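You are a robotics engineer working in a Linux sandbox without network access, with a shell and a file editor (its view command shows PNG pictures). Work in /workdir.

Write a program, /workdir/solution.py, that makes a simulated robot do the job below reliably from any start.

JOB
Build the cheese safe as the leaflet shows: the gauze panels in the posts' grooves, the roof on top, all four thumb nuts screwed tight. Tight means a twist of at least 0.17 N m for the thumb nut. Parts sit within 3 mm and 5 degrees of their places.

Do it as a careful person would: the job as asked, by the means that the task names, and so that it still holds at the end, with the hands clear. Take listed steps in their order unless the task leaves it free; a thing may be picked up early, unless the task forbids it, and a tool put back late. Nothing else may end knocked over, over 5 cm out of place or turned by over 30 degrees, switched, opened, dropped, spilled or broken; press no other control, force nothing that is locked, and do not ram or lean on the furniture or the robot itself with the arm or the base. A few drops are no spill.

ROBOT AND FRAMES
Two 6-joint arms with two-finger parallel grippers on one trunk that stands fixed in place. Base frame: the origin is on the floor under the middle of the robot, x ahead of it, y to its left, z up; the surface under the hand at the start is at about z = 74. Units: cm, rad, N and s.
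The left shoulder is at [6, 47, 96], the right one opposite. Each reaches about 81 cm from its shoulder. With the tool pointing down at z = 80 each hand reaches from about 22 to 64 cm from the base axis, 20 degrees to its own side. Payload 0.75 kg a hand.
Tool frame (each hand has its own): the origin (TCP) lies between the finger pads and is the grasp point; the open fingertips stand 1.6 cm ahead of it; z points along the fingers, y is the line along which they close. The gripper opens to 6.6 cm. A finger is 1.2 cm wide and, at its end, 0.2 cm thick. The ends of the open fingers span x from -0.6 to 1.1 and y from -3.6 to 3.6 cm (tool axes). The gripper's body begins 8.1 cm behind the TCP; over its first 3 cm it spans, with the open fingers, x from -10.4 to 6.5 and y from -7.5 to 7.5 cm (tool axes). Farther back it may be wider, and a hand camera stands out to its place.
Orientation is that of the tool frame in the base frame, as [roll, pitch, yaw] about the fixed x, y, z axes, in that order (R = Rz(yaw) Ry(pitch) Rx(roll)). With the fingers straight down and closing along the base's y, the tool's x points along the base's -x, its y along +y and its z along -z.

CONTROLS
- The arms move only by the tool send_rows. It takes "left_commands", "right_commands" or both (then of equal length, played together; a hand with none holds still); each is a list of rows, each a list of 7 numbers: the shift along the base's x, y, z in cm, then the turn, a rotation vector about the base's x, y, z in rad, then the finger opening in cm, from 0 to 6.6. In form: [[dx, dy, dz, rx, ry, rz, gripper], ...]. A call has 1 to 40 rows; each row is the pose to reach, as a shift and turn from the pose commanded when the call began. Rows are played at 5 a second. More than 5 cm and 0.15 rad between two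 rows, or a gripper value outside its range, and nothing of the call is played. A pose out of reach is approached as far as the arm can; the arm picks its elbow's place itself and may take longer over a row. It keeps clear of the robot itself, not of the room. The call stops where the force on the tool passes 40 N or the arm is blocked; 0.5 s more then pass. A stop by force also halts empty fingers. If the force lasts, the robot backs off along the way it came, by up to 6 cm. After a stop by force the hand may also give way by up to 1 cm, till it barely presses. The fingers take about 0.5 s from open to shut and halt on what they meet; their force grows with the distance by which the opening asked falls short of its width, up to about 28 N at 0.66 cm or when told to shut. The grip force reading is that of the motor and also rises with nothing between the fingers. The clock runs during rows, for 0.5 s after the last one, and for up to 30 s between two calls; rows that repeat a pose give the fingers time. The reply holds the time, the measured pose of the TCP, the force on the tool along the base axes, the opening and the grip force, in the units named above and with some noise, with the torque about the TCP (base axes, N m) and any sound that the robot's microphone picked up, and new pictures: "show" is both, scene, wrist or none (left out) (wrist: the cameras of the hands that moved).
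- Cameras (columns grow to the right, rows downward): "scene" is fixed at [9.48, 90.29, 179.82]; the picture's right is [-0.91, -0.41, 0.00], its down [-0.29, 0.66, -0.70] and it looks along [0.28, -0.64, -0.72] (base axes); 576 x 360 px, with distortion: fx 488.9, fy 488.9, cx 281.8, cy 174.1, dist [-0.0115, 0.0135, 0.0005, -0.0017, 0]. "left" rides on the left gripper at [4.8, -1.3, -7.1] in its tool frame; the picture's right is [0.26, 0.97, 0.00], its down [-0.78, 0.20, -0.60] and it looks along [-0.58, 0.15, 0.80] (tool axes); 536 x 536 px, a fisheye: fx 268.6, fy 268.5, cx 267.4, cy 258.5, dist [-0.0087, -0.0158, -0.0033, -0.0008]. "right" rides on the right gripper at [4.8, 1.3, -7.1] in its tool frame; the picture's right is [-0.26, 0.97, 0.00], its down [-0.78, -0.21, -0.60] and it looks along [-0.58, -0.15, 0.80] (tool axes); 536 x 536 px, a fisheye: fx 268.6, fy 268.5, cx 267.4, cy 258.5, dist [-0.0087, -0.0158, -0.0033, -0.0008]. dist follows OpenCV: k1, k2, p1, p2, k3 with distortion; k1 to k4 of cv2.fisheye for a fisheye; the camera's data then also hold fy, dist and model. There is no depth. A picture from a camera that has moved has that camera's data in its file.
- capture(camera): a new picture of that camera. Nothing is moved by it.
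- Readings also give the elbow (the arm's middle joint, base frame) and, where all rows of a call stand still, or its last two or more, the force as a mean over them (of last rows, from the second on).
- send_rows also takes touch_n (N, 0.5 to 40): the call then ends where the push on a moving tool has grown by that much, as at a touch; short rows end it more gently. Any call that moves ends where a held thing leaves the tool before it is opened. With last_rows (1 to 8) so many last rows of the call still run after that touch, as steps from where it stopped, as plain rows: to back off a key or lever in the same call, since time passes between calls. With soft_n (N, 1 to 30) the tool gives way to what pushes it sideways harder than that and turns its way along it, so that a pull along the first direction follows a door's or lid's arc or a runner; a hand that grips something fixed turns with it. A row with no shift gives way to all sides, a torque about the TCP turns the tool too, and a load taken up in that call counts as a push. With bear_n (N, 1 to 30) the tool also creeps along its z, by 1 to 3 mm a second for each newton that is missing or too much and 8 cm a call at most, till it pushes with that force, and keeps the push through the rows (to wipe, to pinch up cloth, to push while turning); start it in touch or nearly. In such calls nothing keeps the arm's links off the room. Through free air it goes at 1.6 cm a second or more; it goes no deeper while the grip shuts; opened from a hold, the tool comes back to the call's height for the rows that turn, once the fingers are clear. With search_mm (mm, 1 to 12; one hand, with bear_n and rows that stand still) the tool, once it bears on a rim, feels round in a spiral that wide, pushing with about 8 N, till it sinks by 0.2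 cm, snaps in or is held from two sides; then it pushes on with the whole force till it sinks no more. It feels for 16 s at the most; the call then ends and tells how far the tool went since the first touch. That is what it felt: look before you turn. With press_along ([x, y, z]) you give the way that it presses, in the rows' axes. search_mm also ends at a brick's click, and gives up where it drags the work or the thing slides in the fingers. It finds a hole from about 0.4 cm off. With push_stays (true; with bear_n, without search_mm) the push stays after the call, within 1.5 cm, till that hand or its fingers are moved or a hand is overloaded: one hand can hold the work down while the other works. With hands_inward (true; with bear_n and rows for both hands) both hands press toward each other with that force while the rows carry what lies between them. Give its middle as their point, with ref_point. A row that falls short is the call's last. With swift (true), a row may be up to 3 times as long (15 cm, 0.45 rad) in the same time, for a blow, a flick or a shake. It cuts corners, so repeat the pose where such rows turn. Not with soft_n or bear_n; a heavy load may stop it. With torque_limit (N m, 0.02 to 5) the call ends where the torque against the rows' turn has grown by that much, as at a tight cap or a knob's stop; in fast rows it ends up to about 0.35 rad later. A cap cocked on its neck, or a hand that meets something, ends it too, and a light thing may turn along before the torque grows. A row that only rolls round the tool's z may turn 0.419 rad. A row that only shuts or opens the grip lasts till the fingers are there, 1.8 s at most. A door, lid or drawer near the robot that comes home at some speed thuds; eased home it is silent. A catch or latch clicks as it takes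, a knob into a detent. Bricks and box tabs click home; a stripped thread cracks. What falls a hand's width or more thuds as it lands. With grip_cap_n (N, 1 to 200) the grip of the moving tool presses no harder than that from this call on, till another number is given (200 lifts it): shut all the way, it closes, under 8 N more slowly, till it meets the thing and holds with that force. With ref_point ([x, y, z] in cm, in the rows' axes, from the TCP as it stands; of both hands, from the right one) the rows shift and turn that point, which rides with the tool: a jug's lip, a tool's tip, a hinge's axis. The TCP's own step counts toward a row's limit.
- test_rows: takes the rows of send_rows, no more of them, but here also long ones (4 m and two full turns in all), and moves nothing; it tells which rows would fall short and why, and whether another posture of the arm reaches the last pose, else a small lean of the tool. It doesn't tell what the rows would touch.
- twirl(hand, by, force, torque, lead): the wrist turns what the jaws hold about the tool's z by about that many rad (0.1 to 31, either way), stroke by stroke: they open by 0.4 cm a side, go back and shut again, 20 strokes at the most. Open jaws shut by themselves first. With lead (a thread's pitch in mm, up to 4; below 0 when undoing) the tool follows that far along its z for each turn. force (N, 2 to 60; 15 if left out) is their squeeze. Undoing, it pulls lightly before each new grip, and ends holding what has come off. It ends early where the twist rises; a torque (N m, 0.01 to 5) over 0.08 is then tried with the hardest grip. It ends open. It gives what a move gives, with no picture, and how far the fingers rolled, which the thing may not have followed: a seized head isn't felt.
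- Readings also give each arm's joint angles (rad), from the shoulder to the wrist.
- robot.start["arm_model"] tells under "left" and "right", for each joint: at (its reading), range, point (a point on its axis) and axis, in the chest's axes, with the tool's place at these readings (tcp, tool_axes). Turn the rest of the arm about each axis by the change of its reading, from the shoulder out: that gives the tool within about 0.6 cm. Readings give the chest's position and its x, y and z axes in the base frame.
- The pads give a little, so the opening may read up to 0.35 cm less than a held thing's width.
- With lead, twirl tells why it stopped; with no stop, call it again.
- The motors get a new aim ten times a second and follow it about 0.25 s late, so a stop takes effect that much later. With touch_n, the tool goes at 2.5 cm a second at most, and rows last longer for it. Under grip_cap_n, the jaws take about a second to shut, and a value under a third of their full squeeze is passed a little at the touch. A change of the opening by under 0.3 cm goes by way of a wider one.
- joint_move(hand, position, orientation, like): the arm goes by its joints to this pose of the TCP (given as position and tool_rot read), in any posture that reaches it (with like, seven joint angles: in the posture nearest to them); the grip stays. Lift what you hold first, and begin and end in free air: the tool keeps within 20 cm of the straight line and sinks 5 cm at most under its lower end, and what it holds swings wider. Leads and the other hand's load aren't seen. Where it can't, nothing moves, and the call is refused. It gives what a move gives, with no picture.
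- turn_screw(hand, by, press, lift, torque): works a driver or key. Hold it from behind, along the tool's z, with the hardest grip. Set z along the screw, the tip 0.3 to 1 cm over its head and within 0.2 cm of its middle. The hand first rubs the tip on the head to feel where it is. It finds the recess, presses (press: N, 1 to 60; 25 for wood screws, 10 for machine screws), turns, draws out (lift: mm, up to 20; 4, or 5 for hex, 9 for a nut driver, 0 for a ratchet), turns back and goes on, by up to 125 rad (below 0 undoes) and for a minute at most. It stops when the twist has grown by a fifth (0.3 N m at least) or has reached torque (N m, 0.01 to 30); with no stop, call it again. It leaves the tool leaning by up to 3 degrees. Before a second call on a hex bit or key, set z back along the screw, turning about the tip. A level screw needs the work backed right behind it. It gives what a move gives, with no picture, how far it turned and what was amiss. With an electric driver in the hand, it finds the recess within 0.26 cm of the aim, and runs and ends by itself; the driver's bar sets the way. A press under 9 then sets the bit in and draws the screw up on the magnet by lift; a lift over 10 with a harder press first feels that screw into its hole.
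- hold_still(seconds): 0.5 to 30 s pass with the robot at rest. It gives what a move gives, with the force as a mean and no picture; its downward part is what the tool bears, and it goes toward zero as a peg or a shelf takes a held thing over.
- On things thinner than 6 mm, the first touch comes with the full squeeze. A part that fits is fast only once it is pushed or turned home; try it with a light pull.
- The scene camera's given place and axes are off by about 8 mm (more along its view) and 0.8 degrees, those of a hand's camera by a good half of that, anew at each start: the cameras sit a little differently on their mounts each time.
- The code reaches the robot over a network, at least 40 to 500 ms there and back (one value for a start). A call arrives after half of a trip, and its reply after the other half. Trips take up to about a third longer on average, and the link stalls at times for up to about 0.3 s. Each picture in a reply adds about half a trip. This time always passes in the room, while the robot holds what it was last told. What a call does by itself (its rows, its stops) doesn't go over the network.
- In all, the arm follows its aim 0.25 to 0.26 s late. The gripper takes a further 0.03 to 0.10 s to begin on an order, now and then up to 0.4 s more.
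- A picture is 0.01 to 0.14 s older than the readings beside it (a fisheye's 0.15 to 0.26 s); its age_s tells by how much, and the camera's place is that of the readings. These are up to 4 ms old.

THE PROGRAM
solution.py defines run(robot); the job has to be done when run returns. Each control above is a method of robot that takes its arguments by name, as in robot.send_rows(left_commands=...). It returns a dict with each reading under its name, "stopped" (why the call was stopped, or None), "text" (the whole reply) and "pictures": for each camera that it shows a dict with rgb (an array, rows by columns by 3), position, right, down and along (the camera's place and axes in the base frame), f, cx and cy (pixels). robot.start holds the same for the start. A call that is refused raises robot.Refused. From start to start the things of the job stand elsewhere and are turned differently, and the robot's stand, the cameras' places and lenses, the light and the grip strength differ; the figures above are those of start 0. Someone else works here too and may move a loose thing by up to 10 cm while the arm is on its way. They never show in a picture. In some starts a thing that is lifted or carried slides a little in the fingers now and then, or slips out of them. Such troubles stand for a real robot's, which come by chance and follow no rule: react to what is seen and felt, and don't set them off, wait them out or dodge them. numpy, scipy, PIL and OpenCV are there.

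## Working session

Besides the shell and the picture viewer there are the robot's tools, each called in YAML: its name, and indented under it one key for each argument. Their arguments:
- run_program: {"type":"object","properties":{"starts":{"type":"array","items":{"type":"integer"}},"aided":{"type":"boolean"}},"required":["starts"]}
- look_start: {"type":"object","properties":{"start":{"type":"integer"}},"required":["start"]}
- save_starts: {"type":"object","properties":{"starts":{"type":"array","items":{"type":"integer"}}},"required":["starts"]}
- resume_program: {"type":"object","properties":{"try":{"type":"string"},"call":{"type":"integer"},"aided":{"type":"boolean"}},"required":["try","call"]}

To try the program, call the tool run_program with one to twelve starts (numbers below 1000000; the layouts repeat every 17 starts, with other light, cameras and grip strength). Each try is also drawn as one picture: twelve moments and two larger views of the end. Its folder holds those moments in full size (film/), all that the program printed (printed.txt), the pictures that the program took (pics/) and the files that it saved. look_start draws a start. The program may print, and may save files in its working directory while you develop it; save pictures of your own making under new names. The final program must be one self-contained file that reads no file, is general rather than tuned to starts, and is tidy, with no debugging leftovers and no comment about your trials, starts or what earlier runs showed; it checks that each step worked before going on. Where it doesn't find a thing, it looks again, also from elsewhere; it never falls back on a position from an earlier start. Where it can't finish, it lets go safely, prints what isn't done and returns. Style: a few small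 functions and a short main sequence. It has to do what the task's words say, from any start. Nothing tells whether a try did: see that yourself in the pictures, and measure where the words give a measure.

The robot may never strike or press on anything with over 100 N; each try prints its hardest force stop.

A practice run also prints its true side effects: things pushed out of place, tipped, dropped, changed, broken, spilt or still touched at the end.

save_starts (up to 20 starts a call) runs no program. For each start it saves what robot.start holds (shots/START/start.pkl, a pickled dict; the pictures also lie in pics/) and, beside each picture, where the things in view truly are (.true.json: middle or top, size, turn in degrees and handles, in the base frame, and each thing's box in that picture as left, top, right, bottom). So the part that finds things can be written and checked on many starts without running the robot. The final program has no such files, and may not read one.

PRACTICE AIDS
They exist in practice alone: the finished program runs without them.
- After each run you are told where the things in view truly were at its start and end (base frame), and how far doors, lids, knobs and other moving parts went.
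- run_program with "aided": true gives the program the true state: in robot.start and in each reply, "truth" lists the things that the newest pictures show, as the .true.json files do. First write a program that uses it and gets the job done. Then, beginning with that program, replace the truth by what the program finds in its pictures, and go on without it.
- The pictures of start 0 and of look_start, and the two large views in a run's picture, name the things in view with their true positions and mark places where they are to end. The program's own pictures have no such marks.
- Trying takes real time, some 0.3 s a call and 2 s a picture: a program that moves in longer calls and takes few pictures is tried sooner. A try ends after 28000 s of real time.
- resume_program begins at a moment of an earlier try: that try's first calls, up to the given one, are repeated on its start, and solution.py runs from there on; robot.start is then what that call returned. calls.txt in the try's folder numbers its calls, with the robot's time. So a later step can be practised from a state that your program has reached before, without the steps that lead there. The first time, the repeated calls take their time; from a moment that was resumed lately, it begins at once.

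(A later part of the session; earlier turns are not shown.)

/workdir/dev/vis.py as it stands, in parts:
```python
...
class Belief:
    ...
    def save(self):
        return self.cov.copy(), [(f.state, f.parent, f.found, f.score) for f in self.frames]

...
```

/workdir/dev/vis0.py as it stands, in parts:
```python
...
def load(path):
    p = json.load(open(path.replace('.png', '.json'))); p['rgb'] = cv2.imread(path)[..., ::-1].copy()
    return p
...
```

```bash
cd /workdir; grep "at post\|MISFIT" runs/041_start124/trace.txt | cut -c1-220 | head -50; cat runs/041_start124/printed.txt | head -20
```

```text
c24 t82 at post [-0.18 0.53 2.51|61 7 -6] 2.57 in hand [-0.04  0.4   9.18] lean 21 0.57 2.28 [3.2, -3.5, 4.5]
c26 t94 at post [-0.00 0.02 0.41|-1 1 -3] 0.41 in hand [-0.03  0.37  9.2 ] lean 21 0.59 2.30 [-6.7, 15.4, 0.4]
c27 t96 at post [-0.04 0.02 0.00|-7 3 -3] 0.01 in hand [-0.03  0.35  9.21] lean 21 0.53 2.31 [1.4, 0.0, 10.8]
c35 t122 at post [-0.05 0.03 2.97|2 2 25] 2.98 in hand [-0.   -0.4   8.48] lean 0 0.66 2.33 [-3.9, -2.0, 3.2]
c37 t134 at post [-0.05 -0.05 0.26|-9 0 5] 0.27 in hand [ 0.   -0.4   8.48] lean 0 0.50 2.33 [12.9, 15.3, -3.8]
c38 t136 at post [0.03 -0.05 0.04|-1 2 2] 0.04 in hand [-0.01 -0.4   8.49] lean 0 0.51 2.33 [6.8, 8.7, 14.0]
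c46 t159 at post [0.19 -0.01 2.94|-7 -3 -0] 2.95 in hand [0.01 0.14 8.7 ] lean 25 0.64 2.32 [2.1, -2.0, 5.2]
c48 t171 at post [-0.02 -0.09 0.36|-3 -0 1] 0.36 in hand [0.01 0.14 8.7 ] lean 25 0.58 2.32 [-9.3, 11.0, 3.1]
c49 t173 at post [-0.01 -0.08 0.06|-18 -1 1] 0.08 in hand [0.01 0.13 8.69] lean 26 0.60 2.32 [-1.4, -0.5, 11.4]
c56 t195 at post [0.21 -0.13 2.93|-4 -6 1] 2.93 in hand [ 0.4  -0.01  8.61] lean 0 0.54 2.33 [3.2, -5.6, 4.6]
c58 t207 at post [0.09 -0.04 0.54|-1 -1 -5] 0.54 in hand [ 0.39 -0.    8.61] lean 0 0.47 2.33 [9.7, -23.0, -1.9]
c59 t209 at post [-0.35 -0.04 0.01|-4 38 -2] 0.04 in hand [ 0.41 -0.    8.59] lean 2 0.41 2.33 [6.2, -11.7, 14.1]
c66 t232 at post [0.10 0.21 2.99|5 0 -6] 3.00 in hand [0.   0.16 8.69] lean 36 0.82 2.31 [4.2, -0.9, 5.3]
c68 t243 at post [-0.03 -0.01 0.49|-2 3 -7] 0.49 in hand [-0.01  0.16  8.69] lean 36 0.71 2.31 [-6.9, 6.0, 3.6]
c69 t246 at post [-0.08 0.06 0.03|-3 1 -3] 0.04 in hand [-0.01  0.16  8.68] lean 36 0.70 2.31 [1.7, 0.7, 8.9]
c76 t266 at post [0.08 -0.17 2.92|-23 -0 -0] 2.94 in hand [-0.02  0.29  8.67] lean 38 0.48 2.29 [0.5, -2.2, 5.1]
c78 t277 at post [0.27 0.26 1.30|-12 -3 0] 1.31 in hand [-0.03  0.26  8.65] lean 39 0.53 2.29 [-5.1, 13.4, 13.1]
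c79 t280 at post [-0.00 0.04 2.95|-2 -0 4] 2.95 in hand [-0.03  0.26  8.65] lean 39 0.49 2.29 [5.9, -12.0, -6.0]
c81 t292 at post [0.25 0.24 1.28|-7 -5 -2] 1.29 in hand [-0.03  0.24  8.63] lean 41 0.53 2.29 [-6.3, 10.8, 12.4]
c82 t295 at post [-0.03 0.12 2.98|-2 1 3] 2.98 in hand [-0.03  0.25  8.63] lean 41 0.48 2.29 [4.5, -11.8, -5.1]
c84 t306 at post [0.26 0.20 1.28|-15 -3 -11] 1.29 in hand [-0.04  0.21  8.6 ] lean 43 0.57 2.29 [-3.7, 12.3, 14.2]
c85 t309 at post [0.13 0.02 3.02|-4 -1 -1] 3.02 in hand [-0.04  0.22  8.61] lean 43 0.51 2.29 [5.2, -11.4, -5.5]
c87 t321 at post [0.27 0.33 1.26|-13 -1 -5] 1.27 in hand [-0.04  0.17  8.59] lean 45 0.51 2.29 [-4.9, 10.2, 13.7]
c88 t324 at post [0.04 -0.46 2.82|-56 -7 2] 2.87 in hand [-0.06  0.18  8.67] lean 48 0.52 2.29 [5.0, -12.0, -6.5]
c90 t336 at post [0.13 0.48 1.40|21 -1 -2] 1.42 in hand [-0.03  0.14  8.69] lean 48 0.34 2.27 [-4.9, 10.9, 13.9]
c91 t339 at post [-0.06 -0.15 2.71|-18 -5 5] 2.73 in hand [-0.01  0.09  8.9 ] lean 49 0.47 2.27 [2.1, -10.7, -7.1]
c93 t351 at post [0.26 0.30 1.18|16 1 -8] 1.20 in hand [0.01 0.05 8.86] lean 49 0.56 2.29 [-4.7, 7.9, 12.7]
c94 t354 at post [-0.01 -0.03 2.86|-3 1 2] 2.86 in hand [0.01 0.04 8.85] lean 50 0.61 2.29 [1.6, -11.2, -6.8]
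c96 t365 at post [0.05 0.13 1.23|-19 3 -10] 1.25 in hand [0.02 0.03 8.81] lean 52 0.55 2.29 [-4.3, 11.2, 14.6]
c97 t368 at post [-0.15 0.29 2.88|29 8 8] 2.91 in hand [0.02 0.05 8.77] lean 50 0.61 2.29 [1.9, -3.9, 3.7]
c99 t380 at post [0.17 0.00 1.23|-42 -1 -10] 1.27 in hand [0.02 0.02 8.77] lean 54 0.58 2.29 [-3.2, 11.8, 14.2]
c99 t380 MISFIT
c100 t385 at post [0.12 0.50 2.80|49 -2 3] 2.85 in hand [0.02 0.08 8.86] lean 51 0.77 2.29 [2.0, -3.9, 3.5]
c102 t397 at post [0.07 -0.03 0.20|-9 0 5] 0.21 in hand [0.02 0.09 8.86] lean 51 0.63 2.29 [-16.4, 14.3, 3.5]
c103 t399 at post [-0.06 0.09 0.03|-0 1 1] 0.03 in hand [0.02 0.09 8.84] lean 52 0.68 2.29 [-0.9, -1.1, 7.4]
c110 t416 at post [0.08 -0.18 3.15|-14 -6 -4] 3.17 in hand [-0.01  0.3   8.96] lean 37 0.52 2.31 [-0.4, -2.9, 6.1]
c112 t428 at post [0.01 -0.10 0.44|-13 -1 3] 0.45 in hand [-0.01  0.29  8.94] lean 38 0.56 2.31 [-4.2, 8.8, 3.5]
c113 t430 at post [0.08 -0.07 0.03|-20 0 -4] 0.05 in hand [-0.02  0.28  8.92] lean 39 0.51 2.31 [-1.3, -0.1, 10.2]
calls 116 clock 439 real 569 in calls 535
```

```bash
cd /workdir; cp solution.py old/sol_042.py
```

```text
(no output)
```

run_program:
  starts: [200,201,202,203,204,205,206,207,208,209,210,211]

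```text
start 200: the program ran to its end; ended at 1201 s after 359 calls; force stops 0; side effects: none; picture: runs/042_start200/film.png
truly, at the start (base frame, cm): cheese safe base middle [42.5, -0.9, 75.0], turned -5.0 degrees; corner post middle [53.0, 35.2, 81.0], turned -88.0 degrees; corner post middle [53.2, 29.7, 81.0], turned -88.0 degrees; corner post middle [53.3, 24.2, 81.0], turned -88.0 degrees; corner post middle [53.5, 18.7, 81.0], turned -88.0 degrees; short gauze panel middle [26.5, 32.4, 79.3], turned -100.0 degrees; long gauze panel middle [31.2, 31.6, 79.3], turned -100.0 degrees; short gauze panel middle [35.9, 30.8, 79.3], turned -100.0 degrees; long gauze panel middle [40.7, 30.0, 79.3], turned -100.0 degrees; cheese safe roof middle [41.3, -29.8, 75.9], turned -95.0 degrees; thumb nut middle [25.0, -13.7, 74.6], turned 9.0 degrees; thumb nut middle [53.8, -14.0, 74.6], turned -145.0 degrees; thumb nut middle [49.1, -15.1, 74.6], turned 88.0 degrees; thumb nut middle [58.7, -25.7, 74.6], turned -176.0 degrees; panel holder middle [33.6, 31.2, 75.1], turned -100.0 degrees
truly, at the end (base frame, cm): cheese safe base middle [31.3, 7.0, 75.0], turned 72.0 degrees; corner post middle [34.9, -3.1, 81.0], turned 69.0 degrees; corner post middle [40.1, 13.1, 81.0], turned 159.0 degrees; corner post middle [22.6, 0.8, 81.0], turned -21.0 degrees; corner post middle [27.8, 17.1, 81.1], turned -111.0 degrees; short gauze panel middle [28.8, -1.2, 80.8], turned -17.0 degrees; cheese safe roof middle [31.4, 6.9, 87.7], turned -108.0 degrees; thumb nut middle [34.9, -3.1, 87.4], turned 100.0 degrees; thumb nut middle [40.1, 13.1, 87.4], turned 94.0 degrees; thumb nut middle [22.6, 0.8, 87.4], turned -43.0 degrees; thumb nut middle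 [27.8, 17.1, 87.4], turned 46.0 degrees; panel holder middle [33.6, 31.2, 75.1], turned -100.0 degrees; post holder middle [53.2, 27.0, 75.0], turned -88.0 degrees
A thumb nut is tight, with a twist of about 0.31 N m.
A thumb nut is tight, with a twist of about 0.32 N m.
A thumb nut is tight, with a twist of about 0.29 N m.
A thumb nut is tight, with a twist of about 0.30 N m.

start 201: the program ran to its end; ended at 1114 s after 379 calls; force stops 0; side effects: none; picture: runs/042_start201/film.png
truly, at the start (base frame, cm): cheese safe base middle [34.7, 8.1, 75.0], turned 142.0 degrees; corner post middle [48.1, 44.0, 81.0], turned -87.0 degrees; corner post middle [48.4, 38.5, 81.0], turned -87.0 degrees; corner post middle [48.8, 33.0, 81.0], turned -87.0 degrees; corner post middle [49.1, 27.5, 81.0], turned -87.0 degrees; short gauze panel middle [24.7, 34.0, 79.3], turned -93.0 degrees; long gauze panel middle [29.5, 33.8, 79.3], turned -93.0 degrees; short gauze panel middle [34.3, 33.5, 79.3], turned -93.0 degrees; long gauze panel middle [39.1, 33.3, 79.3], turned -93.0 degrees; cheese safe roof middle [32.4, -30.7, 75.9], turned 87.0 degrees; thumb nut middle [38.5, -11.1, 74.6], turned 93.0 degrees; thumb nut middle [53.1, 8.9, 74.6], turned 21.0 degrees; thumb nut middle [45.8, -17.6, 74.6], turned 29.0 degrees; thumb nut middle [43.5, -13.0, 74.6], turned 172.0 degrees; panel holder middle [31.9, 33.7, 75.1], turned -93.0 degrees; post holder middle [48.6, 35.8, 75.0], turned -87.0 degrees
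truly, at the end (base frame, cm): cheese safe base middle [32.3, 6.7, 75.0], turned 71.0 degrees; corner post middle [41.2, 12.5, 81.0], turned 159.0 degrees; corner post middle [29.0, 16.8, 81.1], turned -109.0 degrees; corner post middle [23.4, 0.8, 81.0], turned -22.0 degrees; corner post middle [35.6, -3.5, 81.0], turned 69.0 degrees; short gauze panel middle [29.5, -1.4, 80.8], turned -19.0 degrees; short gauze panel middle [35.1, 14.7, 80.8], turned -20.0 degrees; long gauze panel middle [26.1, 8.8, 80.8], turned -109.0 degrees; cheese safe roof middle [32.2, 6.7, 87.7], turned -109.0 degrees; thumb nut middle [35.6, -3.5, 87.4], turned -149.0 degrees; thumb nut middle [41.2, 12.5, 87.4], turned -84.0 degrees; thumb nut middle [29.0, 16.8, 87.4], turned -52.0 degrees; thumb nut middle [23.4, 0.8, 87.4], turned 31.0 degrees; panel holder middle [31.9, 33.7, 75.1], turned -93.0 degrees; post holder middle [48.6, 35.8, 75.0], turned -87.0 degrees
A thumb nut is tight, with a twist of about 0.36 N m.
A thumb nut is tight, with a twist of about 0.32 N m.
A thumb nut is tight, with a twist of about 0.32 N m.
A thumb nut is tight, with a twist of about 0.31 N m.

start 202: the program ran to its end; ended at 1272 s after 467 calls; force stops 0; side effects: none; picture: runs/042_start202/film.png
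truly, at the start (base frame, cm): cheese safe base middle [50.1, -5.6, 75.0], turned 8.0 degrees; corner post middle [67.0, 37.5, 81.0], turned -100.0 degrees; corner post middle [66.0, 32.1, 81.0], turned -100.0 degrees; corner post middle [65.1, 26.6, 81.0], turned -100.0 degrees; corner post middle [64.2, 21.2, 81.0], turned -100.0 degrees; short gauze panel middle [38.3, 28.3, 79.3], turned -72.0 degrees; long gauze panel middle [42.9, 29.7, 79.3], turned -72.0 degrees; short gauze panel middle [47.5, 31.2, 79.3], turned -72.0 degrees; long gauze panel middle [52.0, 32.6, 79.3], turned -72.0 degrees; cheese safe roof middle [43.0, -42.2, 75.9], turned 82.0 degrees; thumb nut middle [45.8, -27.1, 74.6], turned 82.0 degrees; thumb nut middle [42.7, -20.5, 74.6], turned -68.0 degrees; thumb nut middle [56.9, -31.9, 74.6], turned -155.0 degrees; thumb nut middle [60.7, -48.2, 74.6], turned -166.0 degrees; panel holder middle [45.2, 30.5, 75.1], turned -72.0 degrees; post holder middle [65.6, 29.4, 75.0], turned -100.0 degrees
truly, at the end (base frame, cm): cheese safe base middle [39.3, 7.3, 75.0], turned 80.0 degrees; corner post middle [47.2, 14.5, 81.0], turned 167.0 degrees; corner post middle [44.1, -2.2, 81.1], turned 77.0 degrees; corner post middle [31.4, 0.2, 81.1], turned -12.0 degrees; short gauze panel middle [37.8, -1.0, 80.9], turned -10.0 degrees; long gauze panel middle [45.7, 6.1, 80.9], turned -100.0 degrees; cheese safe roof middle [39.3, 7.2, 87.7], turned 80.0 degrees; thumb nut middle [31.4, 0.2, 87.4], turned -23.0 degrees; thumb nut middle [44.1, -2.2, 87.4], turned 140.0 degrees; thumb nut middle [47.2, 14.5, 87.4], turned 78.0 degrees; thumb nut middle [34.3, 16.8, 87.4], turned 111.0 degrees; panel holder middle [45.2, 30.5, 75.1], turned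 -72.0 degrees
A thumb nut is tight, with a twist of about 0.35 N m.
A thumb nut is tight, with a twist of about 0.29 N m.
A thumb nut is tight, with a twist of about 0.29 N m.
A thumb nut is tight, with a twist of about 0.30 N m.

start 203: the program ran to its end; ended at 1246 s after 445 calls; force stops 0; side effects: none; picture: runs/042_start203/film.png
truly, at the start (base frame, cm): cheese safe base middle [49.1, 9.8, 75.0], turned -150.0 degrees; corner post middle [58.7, 46.0, 81.0], turned -86.0 degrees; corner post middle [59.0, 40.5, 81.0], turned -86.0 degrees; corner post middle [59.4, 35.0, 81.0], turned -86.0 degrees; corner post middle [59.7, 29.6, 81.0], turned -86.0 degrees; short gauze panel middle [33.6, 41.5, 79.3], turned -106.0 degrees; long gauze panel middle [38.3, 40.2, 79.3], turned -106.0 degrees; short gauze panel middle [42.9, 38.9, 79.3], turned -106.0 degrees; long gauze panel middle [47.5, 37.6, 79.3], turned -106.0 degrees; cheese safe roof middle [40.2, -24.8, 75.9], turned -73.0 degrees; thumb nut middle [43.2, -8.8, 74.6], turned 104.0 degrees; thumb nut middle [59.7, -8.1, 74.6], turned -27.0 degrees; thumb nut middle [70.7, -28.2, 74.6], turned -62.0 degrees; thumb nut middle [59.7, -18.7, 74.6], turned -71.0 degrees; panel holder middle [40.6, 39.6, 75.1], turned -106.0 degrees; post holder middle [59.2, 37.8, 75.0], turned -86.0 degrees
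truly, at the end (base frame, cm): cheese safe base middle [34.2, 5.3, 75.0], turned -112.0 degrees; corner post middle [37.0, -5.0, 81.0], turned 66.0 degrees; corner post middle [43.5, 10.7, 81.0], turned 155.0 degrees; corner post middle [25.0, -0.1, 81.0], turned -25.0 degrees; short gauze panel middle [31.0, -2.6, 80.8], turned 158.0 degrees; cheese safe roof middle [34.2, 5.3, 87.7], turned -112.0 degrees; thumb nut middle [37.0, -5.0, 87.4], turned 176.0 degrees; thumb nut middle [43.5, 10.7, 87.4], turned -168.0 degrees; thumb nut middle [31.4, 15.6, 87.4], turned 119.0 degrees; thumb nut middle [25.0, -0.1, 87.4], turned 134.0 degrees; panel holder middle [40.6, 39.6, 75.1], turned -106.0 degrees; post holder middle [59.1, 37.8, 75.0], turned -86.0 degrees
A thumb nut is tight, with a twist of about 0.28 N m.
A thumb nut is tight, with a twist of about 0.26 N m.
A thumb nut is tight, with a twist of about 0.32 N m.
A thumb nut is tight, with a twist of about 0.28 N m.

start 204: the program ran to its end; ended at 1176 s after 377 calls; force stops 0; side effects: none; picture: runs/042_start204/film.png
truly, at the start (base frame, cm): cheese safe base middle [55.5, 5.8, 75.0], turned 37.0 degrees; corner post middle [60.2, 42.2, 81.0], turned -70.0 degrees; corner post middle [62.2, 37.1, 81.0], turned -70.0 degrees; corner post middle [64.1, 31.9, 81.0], turned -70.0 degrees; corner post middle [66.0, 26.8, 81.0], turned -70.0 degrees; short gauze panel middle [35.6, 37.7, 79.3], turned -89.0 degrees; long gauze panel middle [40.4, 37.7, 79.3], turned -89.0 degrees; short gauze panel middle [45.2, 37.8, 79.3], turned -89.0 degrees; long gauze panel middle [50.0, 37.9, 79.3], turned -89.0 degrees; cheese safe roof middle [47.3, -25.9, 75.9], turned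 -89.0 degrees; thumb nut middle [59.4, -44.6, 74.6], turned 158.0 degrees; thumb nut middle [69.2, -36.6, 74.6], turned 56.0 degrees; thumb nut middle [60.8, -26.6, 74.6], turned 90.0 degrees; thumb nut middle [66.4, -17.0, 74.6], turned 175.0 degrees; panel holder middle [42.8, 37.8, 75.1], turned -89.0 degrees; post holder middle [63.1, 34.5, 75.0], turned -70.0 degrees
truly, at the end (base frame, cm): cheese safe base middle [37.0, 13.9, 75.0], turned 87.0 degrees; corner post middle [43.0, 5.0, 81.0], turned 84.0 degrees; corner post middle [30.0, 5.8, 81.0], turned -6.0 degrees; short gauze panel middle [36.5, 5.4, 80.8], turned -3.0 degrees; long gauze panel middle [43.5, 13.5, 80.8], turned -93.0 degrees; cheese safe roof middle [36.9, 13.9, 87.7], turned -94.0 degrees; thumb nut middle [43.9, 22.0, 87.4], turned 39.0 degrees; thumb nut middle [30.0, 5.8, 87.4], turned -13.0 degrees; thumb nut middle [43.0, 5.0, 87.4], turned 64.0 degrees; panel holder middle [42.8, 37.8, 75.1], turned -89.0 degrees
A thumb nut is tight, with a twist of about 0.31 N m.
A thumb nut is tight, with a twist of about 0.34 N m.
A thumb nut is tight, with a twist of about 0.34 N m.
A thumb nut is tight, with a twist of about 0.30 N m.

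start 205: the program ran to its end; ended at 1123 s after 374 calls; force stops 0; side effects: none; picture: runs/042_start205/film.png
truly, at the start (base frame, cm): cheese safe base middle [36.6, 3.5, 75.0], turned -128.0 degrees; corner post middle [51.5, 40.9, 81.0], turned -98.0 degrees; corner post middle [50.7, 35.5, 81.0], turned -98.0 degrees; corner post middle [49.9, 30.0, 81.0], turned -98.0 degrees; corner post middle [49.1, 24.6, 81.0], turned -98.0 degrees; short gauze panel middle [23.8, 34.9, 79.3], turned -101.0 degrees; long gauze panel middle [28.5, 34.0, 79.3], turned -101.0 degrees; short gauze panel middle [33.2, 33.1, 79.3], turned -101.0 degrees; long gauze panel middle [37.9, 32.2, 79.3], turned -101.0 degrees; cheese safe roof middle [37.0, -29.9, 75.9], turned -80.0 degrees; thumb nut middle [31.8, -50.8, 74.6], turned 3.0 degrees; thumb nut middle [42.4, -13.5, 74.6], turned 29.0 degrees; thumb nut middle [54.0, 0.6, 74.6], turned -80.0 degrees; thumb nut middle [53.9, -21.3, 74.6], turned -25.0 degrees; panel holder middle [30.9, 33.5, 75.1], turned -101.0 degrees; post holder middle [50.3, 32.8, 75.0], turned -98.0 degrees
truly, at the end (base frame, cm): cheese safe base middle [33.3, 6.1, 75.0], turned -109.0 degrees; corner post middle [42.3, 11.9, 81.1], turned 159.0 degrees; corner post middle [30.0, 16.2, 81.1], turned -112.0 degrees; corner post middle [24.4, 0.2, 81.0], turned -22.0 degrees; corner post middle [36.6, -4.1, 81.1], turned 68.0 degrees; short gauze panel middle [30.5, -2.0, 80.8], turned 161.0 degrees; short gauze panel middle [36.2, 14.1, 80.9], turned -19.0 degrees; long gauze panel middle [27.2, 8.2, 80.9], turned -109.0 degrees; cheese safe roof middle [33.3, 6.2, 87.7], turned -109.0 degrees; thumb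 nut middle [36.6, -4.1, 87.4], turned -53.0 degrees; thumb nut middle [24.4, 0.2, 87.4], turned 78.0 degrees; thumb nut middle [42.3, 11.9, 87.4], turned -119.0 degrees; panel holder middle [30.9, 33.5, 75.1], turned -101.0 degrees; post holder middle [50.3, 32.8, 75.0], turned -98.0 degrees
A thumb nut is tight, with a twist of about 0.30 N m.
A thumb nut is tight, with a twist of about 0.31 N m.
A thumb nut is tight, with a twist of about 0.33 N m.
A thumb nut is tight, with a twist of about 0.29 N m.

start 206: the program ran to its end; ended at 1149 s after 361 calls; force stops 0; side effects: none; picture: runs/042_start206/film.png
truly, at the start (base frame, cm): cheese safe base middle [38.1, 10.2, 75.0], turned -16.0 degrees; corner post middle [51.6, 45.5, 81.0], turned -92.0 degrees; corner post middle [51.3, 40.0, 81.0], turned -92.0 degrees; corner post middle [51.1, 34.5, 81.0], turned -92.0 degrees; corner post middle [50.8, 29.0, 81.0], turned -92.0 degrees; short gauze panel middle [24.9, 40.2, 79.3], turned -90.0 degrees; long gauze panel middle [29.7, 40.2, 79.3], turned -90.0 degrees; short gauze panel middle [34.5, 40.2, 79.3], turned -90.0 degrees; long gauze panel middle [39.3, 40.2, 79.3], turned -90.0 degrees; cheese safe roof middle [36.5, -17.6, 75.9], turned -89.0 degrees; thumb nut middle [52.7, -17.5, 74.6], turned 102.0 degrees; thumb nut middle [36.2, -32.3, 74.6], turned 156.0 degrees; thumb nut middle [38.6, -38.8, 74.6], turned 55.0 degrees; thumb nut middle [47.3, -39.4, 74.6], turned 52.0 degrees; panel holder middle [32.1, 40.2, 75.1], turned -90.0 degrees; post holder middle [51.2, 37.3, 75.0], turned -92.0 degrees
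truly, at the end (base frame, cm): cheese safe base middle [31.7, 7.4, 75.0], turned -105.0 degrees; corner post middle [35.8, -2.5, 81.0], turned 72.0 degrees; corner post middle [27.6, 17.2, 81.1], turned -108.0 degrees; corner post middle [23.3, 0.9, 81.0], turned -18.0 degrees; short gauze panel middle [29.6, -0.8, 80.8], turned 165.0 degrees; long gauze panel middle [25.5, 9.0, 80.8], turned -105.0 degrees; cheese safe roof middle [31.7, 7.4, 87.7], turned -105.0 degrees; thumb nut middle [35.8, -2.5, 87.4], turned -55.0 degrees; thumb nut middle [23.3, 0.9, 87.4], turned 20.0 degrees; thumb nut middle [40.2, 13.9, 87.4], turned 7.0 degrees; thumb nut middle [27.6, 17.2, 87.4], turned -10.0 degrees; panel holder middle [32.1, 40.2, 75.1], turned -90.0 degrees; post holder middle [51.2, 37.3, 75.0], turned -92.0 degrees
A thumb nut is tight, with a twist of about 0.33 N m.
A thumb nut is tight, with a twist of about 0.37 N m.
A thumb nut is tight, with a twist of about 0.30 N m.
A thumb nut is tight, with a twist of about 0.35 N m.

start 207: the program ran to its end; ended at 1318 s after 390 calls; force stops 0; side effects: none; picture: runs/042_start207/film.png
truly, at the start (base frame, cm): cheese safe base middle [41.9, 4.4, 75.0], turned 35.0 degrees; corner post middle [58.8, 42.4, 81.0], turned -109.0 degrees; corner post middle [57.0, 37.3, 81.0], turned -109.0 degrees; corner post middle [55.2, 32.1, 81.0], turned -109.0 degrees; corner post middle [53.4, 26.9, 81.0], turned -109.0 degrees; short gauze panel middle [29.5, 32.9, 79.3], turned -94.0 degrees; long gauze panel middle [34.3, 32.6, 79.3], turned -94.0 degrees; short gauze panel middle [39.1, 32.3, 79.3], turned -94.0 degrees; long gauze panel middle [43.9, 31.9, 79.3], turned -94.0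 degrees; cheese safe roof middle [38.7, -26.2, 75.9], turned -74.0 degrees; thumb nut middle [62.8, -41.6, 74.6], turned 165.0 degrees; thumb nut middle [49.0, -43.9, 74.6], turned 72.0 degrees; thumb nut middle [61.2, -32.5, 74.6], turned -86.0 degrees; thumb nut middle [59.6, -21.7, 74.6], turned -90.0 degrees; panel holder middle [36.7, 32.4, 75.1], turned -94.0 degrees; post holder middle [56.1, 34.7, 75.0], turned -109.0 degrees
truly, at the end (base frame, cm): cheese safe base middle [33.8, 6.3, 75.0], turned 74.0 degrees; corner post middle [42.3, 12.7, 81.0], turned 162.0 degrees; corner post middle [29.8, 16.2, 81.1], turned -106.0 degrees; corner post middle [25.3, -0.2, 81.0], turned -18.0 degrees; corner post middle [37.8, -3.7, 81.1], turned 72.0 degrees; short gauze panel middle [31.6, -1.9, 80.8], turned -15.0 degrees; long gauze panel middle [27.6, 8.0, 80.8], turned -105.0 degrees; cheese safe roof middle [33.7, 6.2, 87.7], turned -106.0 degrees; thumb nut middle [29.8, 16.2, 87.4], turned 63.0 degrees; thumb nut middle [42.3, 12.7, 87.4], turned -63.0 degrees; thumb nut middle [25.3, -0.1, 87.4], turned 175.0 degrees; thumb nut middle [37.8, -3.7, 87.4], turned -117.0 degrees; panel holder middle [36.7, 32.4, 75.1], turned -94.0 degrees; post holder middle [56.0, 34.7, 75.0], turned -109.0 degrees
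A thumb nut is tight, with a twist of about 0.30 N m.
A thumb nut is tight, with a twist of about 0.31 N m.
A thumb nut is tight, with a twist of about 0.33 N m.
A thumb nut is tight, with a twist of about 0.32 N m.

start 208: the program ran to its end; ended at 1147 s after 391 calls; force stops 0; side effects: none; picture: runs/042_start208/film.png
truly, at the start (base frame, cm): cheese safe base middle [47.7, 6.4, 75.0], turned 106.0 degrees; corner post middle [62.0, 47.3, 81.0], turned -85.0 degrees; corner post middle [62.5, 41.8, 81.0], turned -85.0 degrees; corner post middle [63.0, 36.4, 81.0], turned -85.0 degrees; corner post middle [63.5, 30.9, 81.0], turned -85.0 degrees; short gauze panel middle [34.7, 36.0, 79.3], turned -101.0 degrees; long gauze panel middle [39.4, 35.1, 79.3], turned -101.0 degrees; short gauze panel middle [44.1, 34.2, 79.3], turned -101.0 degrees; long gauze panel middle [48.8, 33.3, 79.3], turned -101.0 degrees; cheese safe roof middle [41.9, -27.6, 75.9], turned -103.0 degrees; thumb nut middle [65.0, -6.5, 74.6], turned -170.0 degrees; thumb nut middle [56.2, -36.2, 74.6], turned 34.0 degrees; thumb nut middle [67.8, -19.7, 74.6], turned -85.0 degrees; thumb nut middle [60.8, -11.2, 74.6], turned 37.0 degrees; panel holder middle [41.8, 34.7, 75.1], turned -101.0 degrees; post holder middle [62.7, 39.1, 75.0], turned -85.0 degrees
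truly, at the end (base frame, cm): cheese safe base middle [34.2, 7.0, 75.0], turned 75.0 degrees; corner post middle [38.2, -2.8, 81.0], turned 72.0 degrees; corner post middle [25.7, 0.5, 81.0], turned -16.0 degrees; short gauze panel middle [31.9, -1.1, 80.8], turned -15.0 degrees; cheese safe roof middle [34.1, 7.0, 87.7], turned -105.0 degrees; thumb nut middle [25.7, 0.5, 87.4], turned -9.0 degrees; thumb nut middle [30.1, 16.9, 87.4], turned -40.0 degrees; thumb nut middle [42.7, 13.5, 87.4], turned 155.0 degrees; thumb nut middle [38.2, -2.8, 87.4], turned -98.0 degrees; panel holder middle [41.8, 34.7, 75.1], turned -101.0 degrees; post holder middle [62.6, 39.1, 75.0], turned -85.0 degrees
A thumb nut is tight, with a twist of about 0.29 N m.
A thumb nut is tight, with a twist of about 0.32 N m.
A thumb nut is tight, with a twist of about 0.30 N m.
A thumb nut is tight, with a twist of about 0.29 N m.

start 209: the program ran to its end; ended at 1343 s after 441 calls; force stops 0; side effects: none; picture: runs/042_start209/film.png
truly, at the start (base frame, cm): cheese safe base middle [43.6, -2.5, 75.0], turned -118.0 degrees; corner post middle [61.9, 24.9, 81.0], turned -93.0 degrees; corner post middle [61.6, 19.4, 81.0], turned -93.0 degrees; corner post middle [61.4, 13.9, 81.0], turned -93.0 degrees; corner post middle [61.1, 8.4, 81.0], turned -93.0 degrees; short gauze panel middle [32.7, 24.4, 79.3], turned -71.0 degrees; long gauze panel middle [37.2, 25.9, 79.3], turned -71.0 degrees; short gauze panel middle [41.8, 27.5, 79.3], turned -71.0 degrees; long gauze panel middle [46.3, 29.0, 79.3], turned -71.0 degrees; cheese safe roof middle [41.2, -31.7, 75.9], turned 88.0 degrees; thumb nut middle [61.2, -6.0, 74.6], turned -62.0 degrees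; thumb nut middle [57.9, -51.4, 74.6], turned 73.0 degrees; thumb nut middle [51.6, -48.3, 74.6], turned 43.0 degrees; thumb nut middle [62.6, -17.1, 74.6], turned 124.0 degrees; panel holder middle [39.5, 26.7, 75.1], turned -71.0 degrees; post holder middle [61.5, 16.7, 75.0], turned -93.0 degrees
truly, at the end (base frame, cm): cheese safe base middle [33.6, 4.5, 75.0], turned -96.0 degrees; corner post middle [39.0, -4.6, 81.1], turned 84.0 degrees; corner post middle [26.2, -3.2, 81.1], turned -8.0 degrees; corner post middle [28.1, 13.6, 81.1], turned -97.0 degrees; short gauze panel middle [32.6, -3.9, 80.9], turned -6.0 degrees; long gauze panel middle [40.0, 3.8, 80.8], turned -96.0 degrees; cheese safe roof middle [33.6, 4.5, 87.7], turned 84.0 degrees; thumb nut middle [39.0, -4.6, 87.4], turned 52.0 degrees; thumb nut middle [28.1, 13.6, 87.4], turned -28.0 degrees; thumb nut middle [41.0, 12.2, 87.4], turned -32.0 degrees; thumb nut middle [26.2, -3.1, 87.4], turned -22.0 degrees; panel holder middle [39.4, 26.9, 75.1], turned -72.0 degrees
A thumb nut is tight, with a twist of about 0.33 N m.
A thumb nut is tight, with a twist of about 0.29 N m.
A thumb nut is tight, with a twist of about 0.30 N m.
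A thumb nut is tight, with a twist of about 0.32 N m.

start 210: the program ran to its end; ended at 1193 s after 385 calls; force stops 0; side effects: none; picture: runs/042_start210/film.png
truly, at the start (base frame, cm): cheese safe base middle [44.3, 6.8, 75.0], turned 10.0 degrees; corner post middle [62.0, 30.1, 81.0], turned -92.0 degrees; corner post middle [61.8, 24.6, 81.0], turned -92.0 degrees; corner post middle [61.6, 19.1, 81.0], turned -92.0 degrees; corner post middle [61.4, 13.6, 81.0], turned -92.0 degrees; short gauze panel middle [38.0, 28.7, 79.3], turned -85.0 degrees; long gauze panel middle [42.8, 29.1, 79.3], turned -85.0 degrees; short gauze panel middle [47.6, 29.5, 79.3], turned -85.0 degrees; long gauze panel middle [52.3, 29.8, 79.3], turned -85.0 degrees; cheese safe roof middle [48.3, -43.2, 75.9], turned -98.0 degrees; thumb nut middle [66.9, -26.5, 74.6], turned 47.0 degrees; thumb nut middle [67.9, -34.5, 74.6], turned -134.0 degrees; thumb nut middle [47.9, -14.9, 74.6], turned 80.0 degrees; thumb nut middle [55.1, -15.3, 74.6], turned 16.0 degrees
truly, at the end (base frame, cm): cheese safe base middle [38.4, 5.5, 75.0], turned 79.0 degrees; corner post middle [43.1, -4.2, 81.1], turned 77.0 degrees; corner post middle [30.3, -1.6, 81.1], turned -14.0 degrees; corner post middle [46.4, 12.5, 81.0], turned 166.0 degrees; corner post middle [33.6, 15.1, 81.1], turned -104.0 degrees; short gauze panel middle [36.8, -2.9, 80.9], turned -11.0 degrees; long gauze panel middle [44.7, 4.2, 80.8], turned -101.0 degrees; long gauze panel middle [32.0, 6.8, 80.8], turned -101.0 degrees; cheese safe roof middle [38.3, 5.5, 87.7], turned -101.0 degrees; thumb nut middle [46.4, 12.5, 87.4], turned -73.0 degrees; thumb nut middle [33.6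, 15.1, 87.4], turned 116.0 degrees; thumb nut middle [43.1, -4.2, 87.4], turned -154.0 degrees; thumb nut middle [30.4, -1.6, 87.4], turned -147.0 degrees; panel holder middle [45.2, 29.3, 75.1], turned -85.0 degrees
A thumb nut is tight, with a twist of about 0.31 N m.
A thumb nut is tight, with a twist of about 0.30 N m.
A thumb nut is tight, with a twist of about 0.29 N m.
A thumb nut is tight, with a twist of about 0.29 N m.

start 211: the program ran to its end; ended at 1177 s after 370 calls; force stops 0; side effects: none; picture: runs/042_start211/film.png
truly, at the start (base frame, cm): cheese safe base middle [45.8, 17.9, 75.0], turned 120.0 degrees; corner post middle [58.8, 52.5, 81.0], turned -82.0 degrees; corner post middle [59.5, 47.1, 81.0], turned -82.0 degrees; corner post middle [60.3, 41.6, 81.0], turned -82.0 degrees; corner post middle [61.1, 36.2, 81.0], turned -82.0 degrees; short gauze panel middle [31.4, 50.1, 79.3], turned -93.0 degrees; long gauze panel middle [36.2, 49.9, 79.3], turned -93.0 degrees; short gauze panel middle [41.0, 49.7, 79.3], turned -93.0 degrees; long gauze panel middle [45.8, 49.5, 79.3], turned -93.0 degrees; cheese safe roof middle [40.1, -15.7, 75.9], turned -81.0 degrees; thumb nut middle [58.9, -23.2, 74.6], turned -79.0 degrees; thumb nut middle [63.3, 29.8, 74.6], turned 100.0 degrees; thumb nut middle [29.1, 9.5, 74.6], turned -26.0 degrees; thumb nut middle [62.8, -12.4, 74.6], turned 77.0 degrees; panel holder middle [38.6, 49.8, 75.1], turned -93.0 degrees; post holder middle [59.9, 44.4, 75.0], turned -82.0 degrees
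truly, at the end (base frame, cm): cheese safe base middle [34.2, 15.6, 75.0], turned 93.0 degrees; corner post middle [41.2, 7.4, 81.0], turned 90.0 degrees; corner post middle [28.2, 6.7, 81.0], turned 2.0 degrees; corner post middle [40.2, 24.4, 81.0], turned -180.0 degrees; corner post middle [27.3, 23.7, 81.0], turned -87.0 degrees; short gauze panel middle [34.7, 7.1, 80.8], turned -176.0 degrees; long gauze panel middle [40.7, 15.9, 80.8], turned 94.0 degrees; short gauze panel middle [33.7, 24.1, 80.8], turned -176.0 degrees; long gauze panel middle [27.7, 15.2, 80.8], turned 93.0 degrees; cheese safe roof middle [34.1, 15.6, 87.7], turned -86.0 degrees; thumb nut middle [27.3, 23.7, 87.4], turned 115.0 degrees; thumb nut middle [40.2, 24.4, 87.4], turned -52.0 degrees; thumb nut middle [41.2, 7.4, 87.4], turned -155.0 degrees; panel holder middle [38.6, 49.8, 75.1], turned -93.0 degrees; post holder middle [59.8, 44.3, 75.0], turned -82.0 degrees
A thumb nut is tight, with a twist of about 0.33 N m.
A thumb nut is tight, with a twist of about 0.34 N m.
A thumb nut is tight, with a twist of about 0.32 N m.
A thumb nut is tight, with a twist of about 0.36 N m.
```

```bash
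cd /workdir; ls runs/042_start200 runs/042_start200/film; head -5 runs/042_start200/calls.txt | cut -c1-300; tail -3 runs/042_start200/calls.txt | cut -c1-300; ls runs/042_start200/pics | tail -8; cat runs/042_start200/printed.txt | cut -c1-200
```

```text
runs/042_start200:
calls.txt
film
film.png
pics
printed.txt
solution.py

runs/042_start200/film:
00_0s.png
01_42s.png
02_74s.png
03_119s.png
04_185s.png
05_290s.png
06_378s.png
07_523s.png
08_736s.png
09_960s.png
10_1071s.png
11_1201s.png
1 3.3 s send_rows
2 6.0 s send_rows
3 10.4 s send_rows
4 16.5 s send_rows
5 22.0 s send_rows
357 1192.2 s send_rows
358 1194.7 s send_rows
359 1200.3 s send_rows
355_left.json
355_left.png
379_left.json
379_left.png
382_right.json
382_right.png
411_right.json
411_right.png
A thumb nut is tight, with a twist of about 0.31 N m.
A thumb nut is tight, with a twist of about 0.32 N m.
A thumb nut is tight, with a twist of about 0.29 N m.
A thumb nut is tight, with a twist of about 0.30 N m.
```

View /workdir/runs/042_start204/film.png

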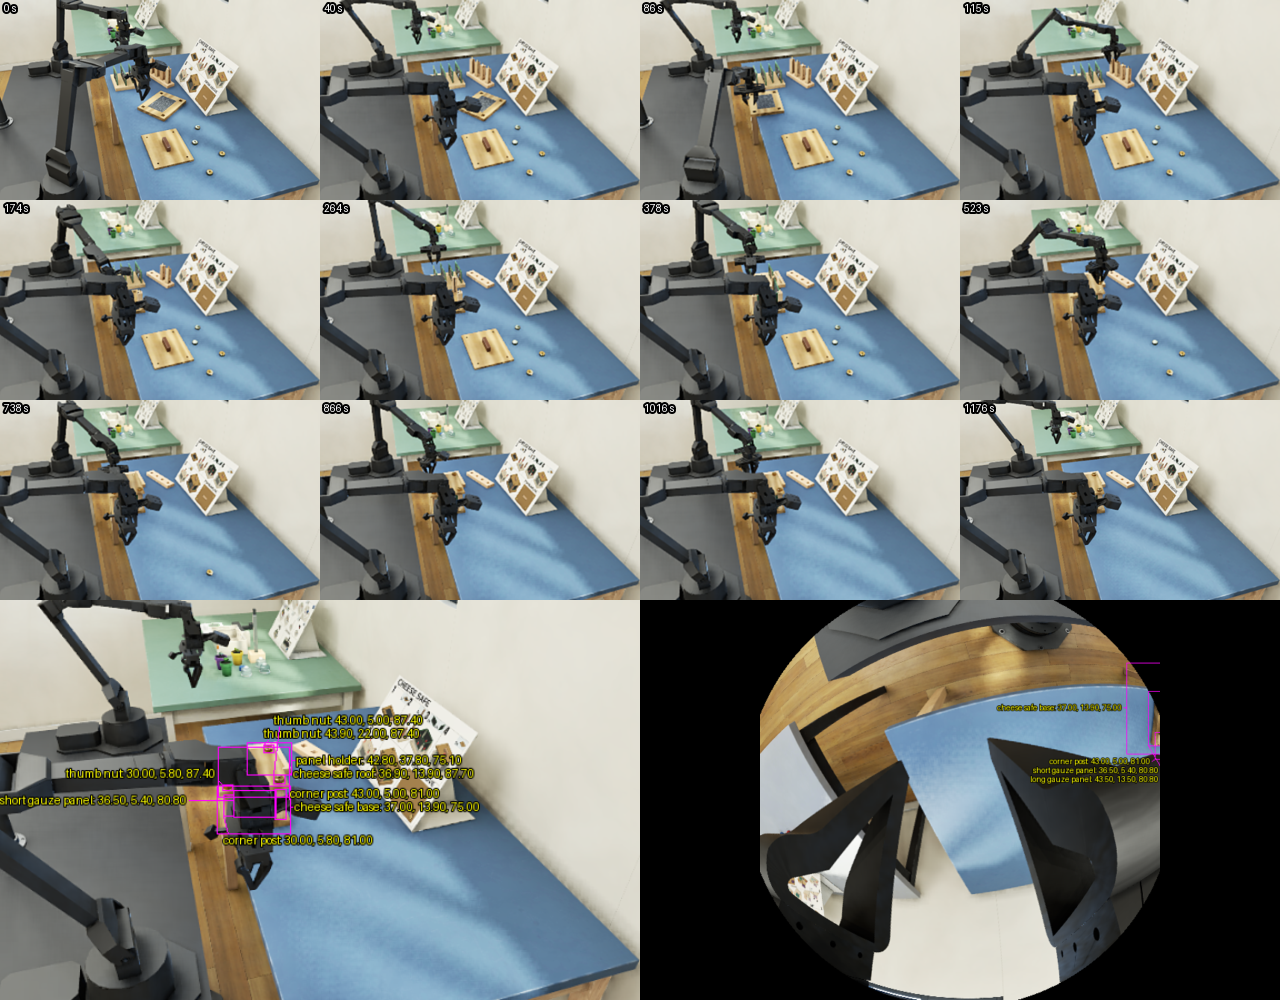

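```bash
cd /workdir; for s in $(seq 200 211); do echo -n "$s: "; ls runs/042_start$s/pics/*.png | wc -l; done; ls runs/042_start204/pics/*.png | xargs -n1 basename | tr '\n' ' '; echo; cat runs/042_start*/calls.txt | awk '{$1="";$2="";print}' | sort | uniq -c | sort -rn | head; grep -n -v "s send_rows$" runs/042_start*/calls.txt | cut -c1-220 | head -40; cat runs/042_start204/pics/$(ls runs/042_start204/pics | grep json | tail -1)
```

```text
200: 117
201: 121
202: 131
203: 126
204: 120
205: 114
206: 123
207: 127
208: 122
209: 142
210: 133
211: 123
000_left.png 000_right.png 000_scene.png 002_left.png 004_left.png 005_left.png 009_right.png 010_right.png 012_right.png 016_left.png 020_left.png 021_left.png 023_left.png 024_left.png 026_left.png 031_left.png 034_right.png 038_right.png 040_right.png 045_right.png 048_left.png 053_left.png 057_left.png 058_left.png 060_left.png 062_left.png 067_left.png 071_left.png 072_left.png 074_left.png 076_left.png 081_left.png 084_left.png 085_left.png 087_left.png 088_left.png 093_left.png 096_left.png 097_left.png 099_left.png 100_left.png 105_left.png 108_left.png 109_right.png 110_left.png 112_left.png 115_left.png 120_left.png 122_left.png 123_right.png 125_left.png 127_left.png 129_left.png 134_left.png 136_left.png 138_right.png 139_left.png 141_left.png 143_left.png 148_left.png 151_left.png 152_right.png 153_left.png 155_left.png 157_right.png 162_right.png 163_left.png 164_right.png 165_left.png 166_right.png 167_left.png 170_right.png 172_right.png 176_right.png 178_right.png 180_right.png 182_left.png 186_left.png 189_left.png 192_left.png 193_left.png 203_left.png 206_right.png 210_right.png 211_right.png 213_right.png 215_left.png 220_left.png 222_left.png 225_left.png 226_left.png 236_left.png 239_right.png 243_right.png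 244_right.png 246_right.png 248_left.png 253_left.png 255_left.png 258_left.png 259_left.png 269_left.png 271_right.png 276_right.png 277_right.png 279_right.png 281_left.png 285_left.png 288_left.png 291_left.png 292_left.png 302_left.png 303_left.png 338_left.png 339_left.png 372_left.png 373_left.png 403_left.png 404_left.png 430_left.png 
   4739   s send_rows
{"position": [28.09, 10.17, 101.26], "right": [0.9624, 0.2684, 0.042], "down": [0.1898, -0.7749, 0.603], "along": [0.1944, -0.5722, -0.7966], "f": 268.6, "cx": 267.4, "cy": 258.5, "fy": 268.5, "dist": [-0.0087, -0.0158, -0.0033, -0.0008], "model": "fisheye", "age_s": 0.205}
```

```bash
cd /workdir; cat > dev/sheet042.py <<'E'
import json,glob,os,numpy as np
from PIL import Image,ImageDraw
for part,starts in enumerate((range(200,204),range(204,208),range(208,212))):
    S=Image.new('RGB',(4*420,4*340))
    for r,s in enumerate(starts):
        fs=sorted(f for f in glob.glob(f'runs/042_start{s}/pics/*.json') if 'scene' not in f and 'true' not in f)
        J=[json.load(open(f)) for f in fs]
        w=[f for f,j in zip(fs,J) if j['along'][2]>-0.4 and j['position'][2]>100]
        wl=[f for f in w if 'left' in f]
        wr=[f for f in w if 'right' in f and f<wl[-1]]
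        L=[f for f in fs if 'left' in f]
        first=[f for f in wl if int(os.path.basename(f)[:3])>int(os.path.basename(wl[-1])[:3])-40][0]
        before=L[L.index(first)-1]
        print(s,[os.path.basename(f)[:5] for f in w])
        for c,f in enumerate((before,wl[-1],fs[-3],fs[-1])):
            im=Image.open(f[:-4]+'png').convert('RGB').crop((16,40,520,448)).resize((420,340))
            ImageDraw.Draw(im).text((4,4),f'{s} '+os.path.basename(f),fill='yellow')
            S.paste(im,(c*420,r*340))
    S.save(f'sheet042_{part}.png')
E
python dev/sheet042.py
```

```text
200 ['103_r', '108_r', '122_r', '127_r', '141_r', '155_r', '166_l', '168_l', '170_l']
201 ['108_r', '123_r', '137_r', '151_r', '173_l', '176_l', '178_l']
202 ['129_r', '143_r', '157_r', '170_r', '181_l', '184_l', '186_l']
203 ['097_r', '112_r', '126_r', '140_r', '151_l', '154_l', '156_l', '158_l', '160_l', '162_l', '165_l', '167_l', '169_l']
204 ['109_r', '123_r', '138_r', '152_r', '163_l', '165_l', '167_l']
205 ['102_r', '117_r', '131_r', '145_r', '156_l', '158_l', '161_l']
206 ['098_r', '103_r', '117_r', '132_r', '138_r', '144_r', '158_r', '169_l', '171_l', '173_l', '176_l', '178_l']
207 ['103_r', '117_r', '132_r', '146_r', '157_l', '159_l', '162_l']
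208 ['110_r', '124_r', '138_r', '152_r', '163_l', '165_l', '167_l']
209 ['132_r', '146_r', '160_r', '173_r', '185_l', '187_l', '189_l']
210 ['120_r', '134_r', '148_r', '162_r', '173_l', '175_l', '177_l', '180_l', '182_l', '184_l', '186_l', '255_r', '289_r']
211 ['105_r', '120_r', '134_r', '148_r', '160_l', '162_l', '164_l']
```

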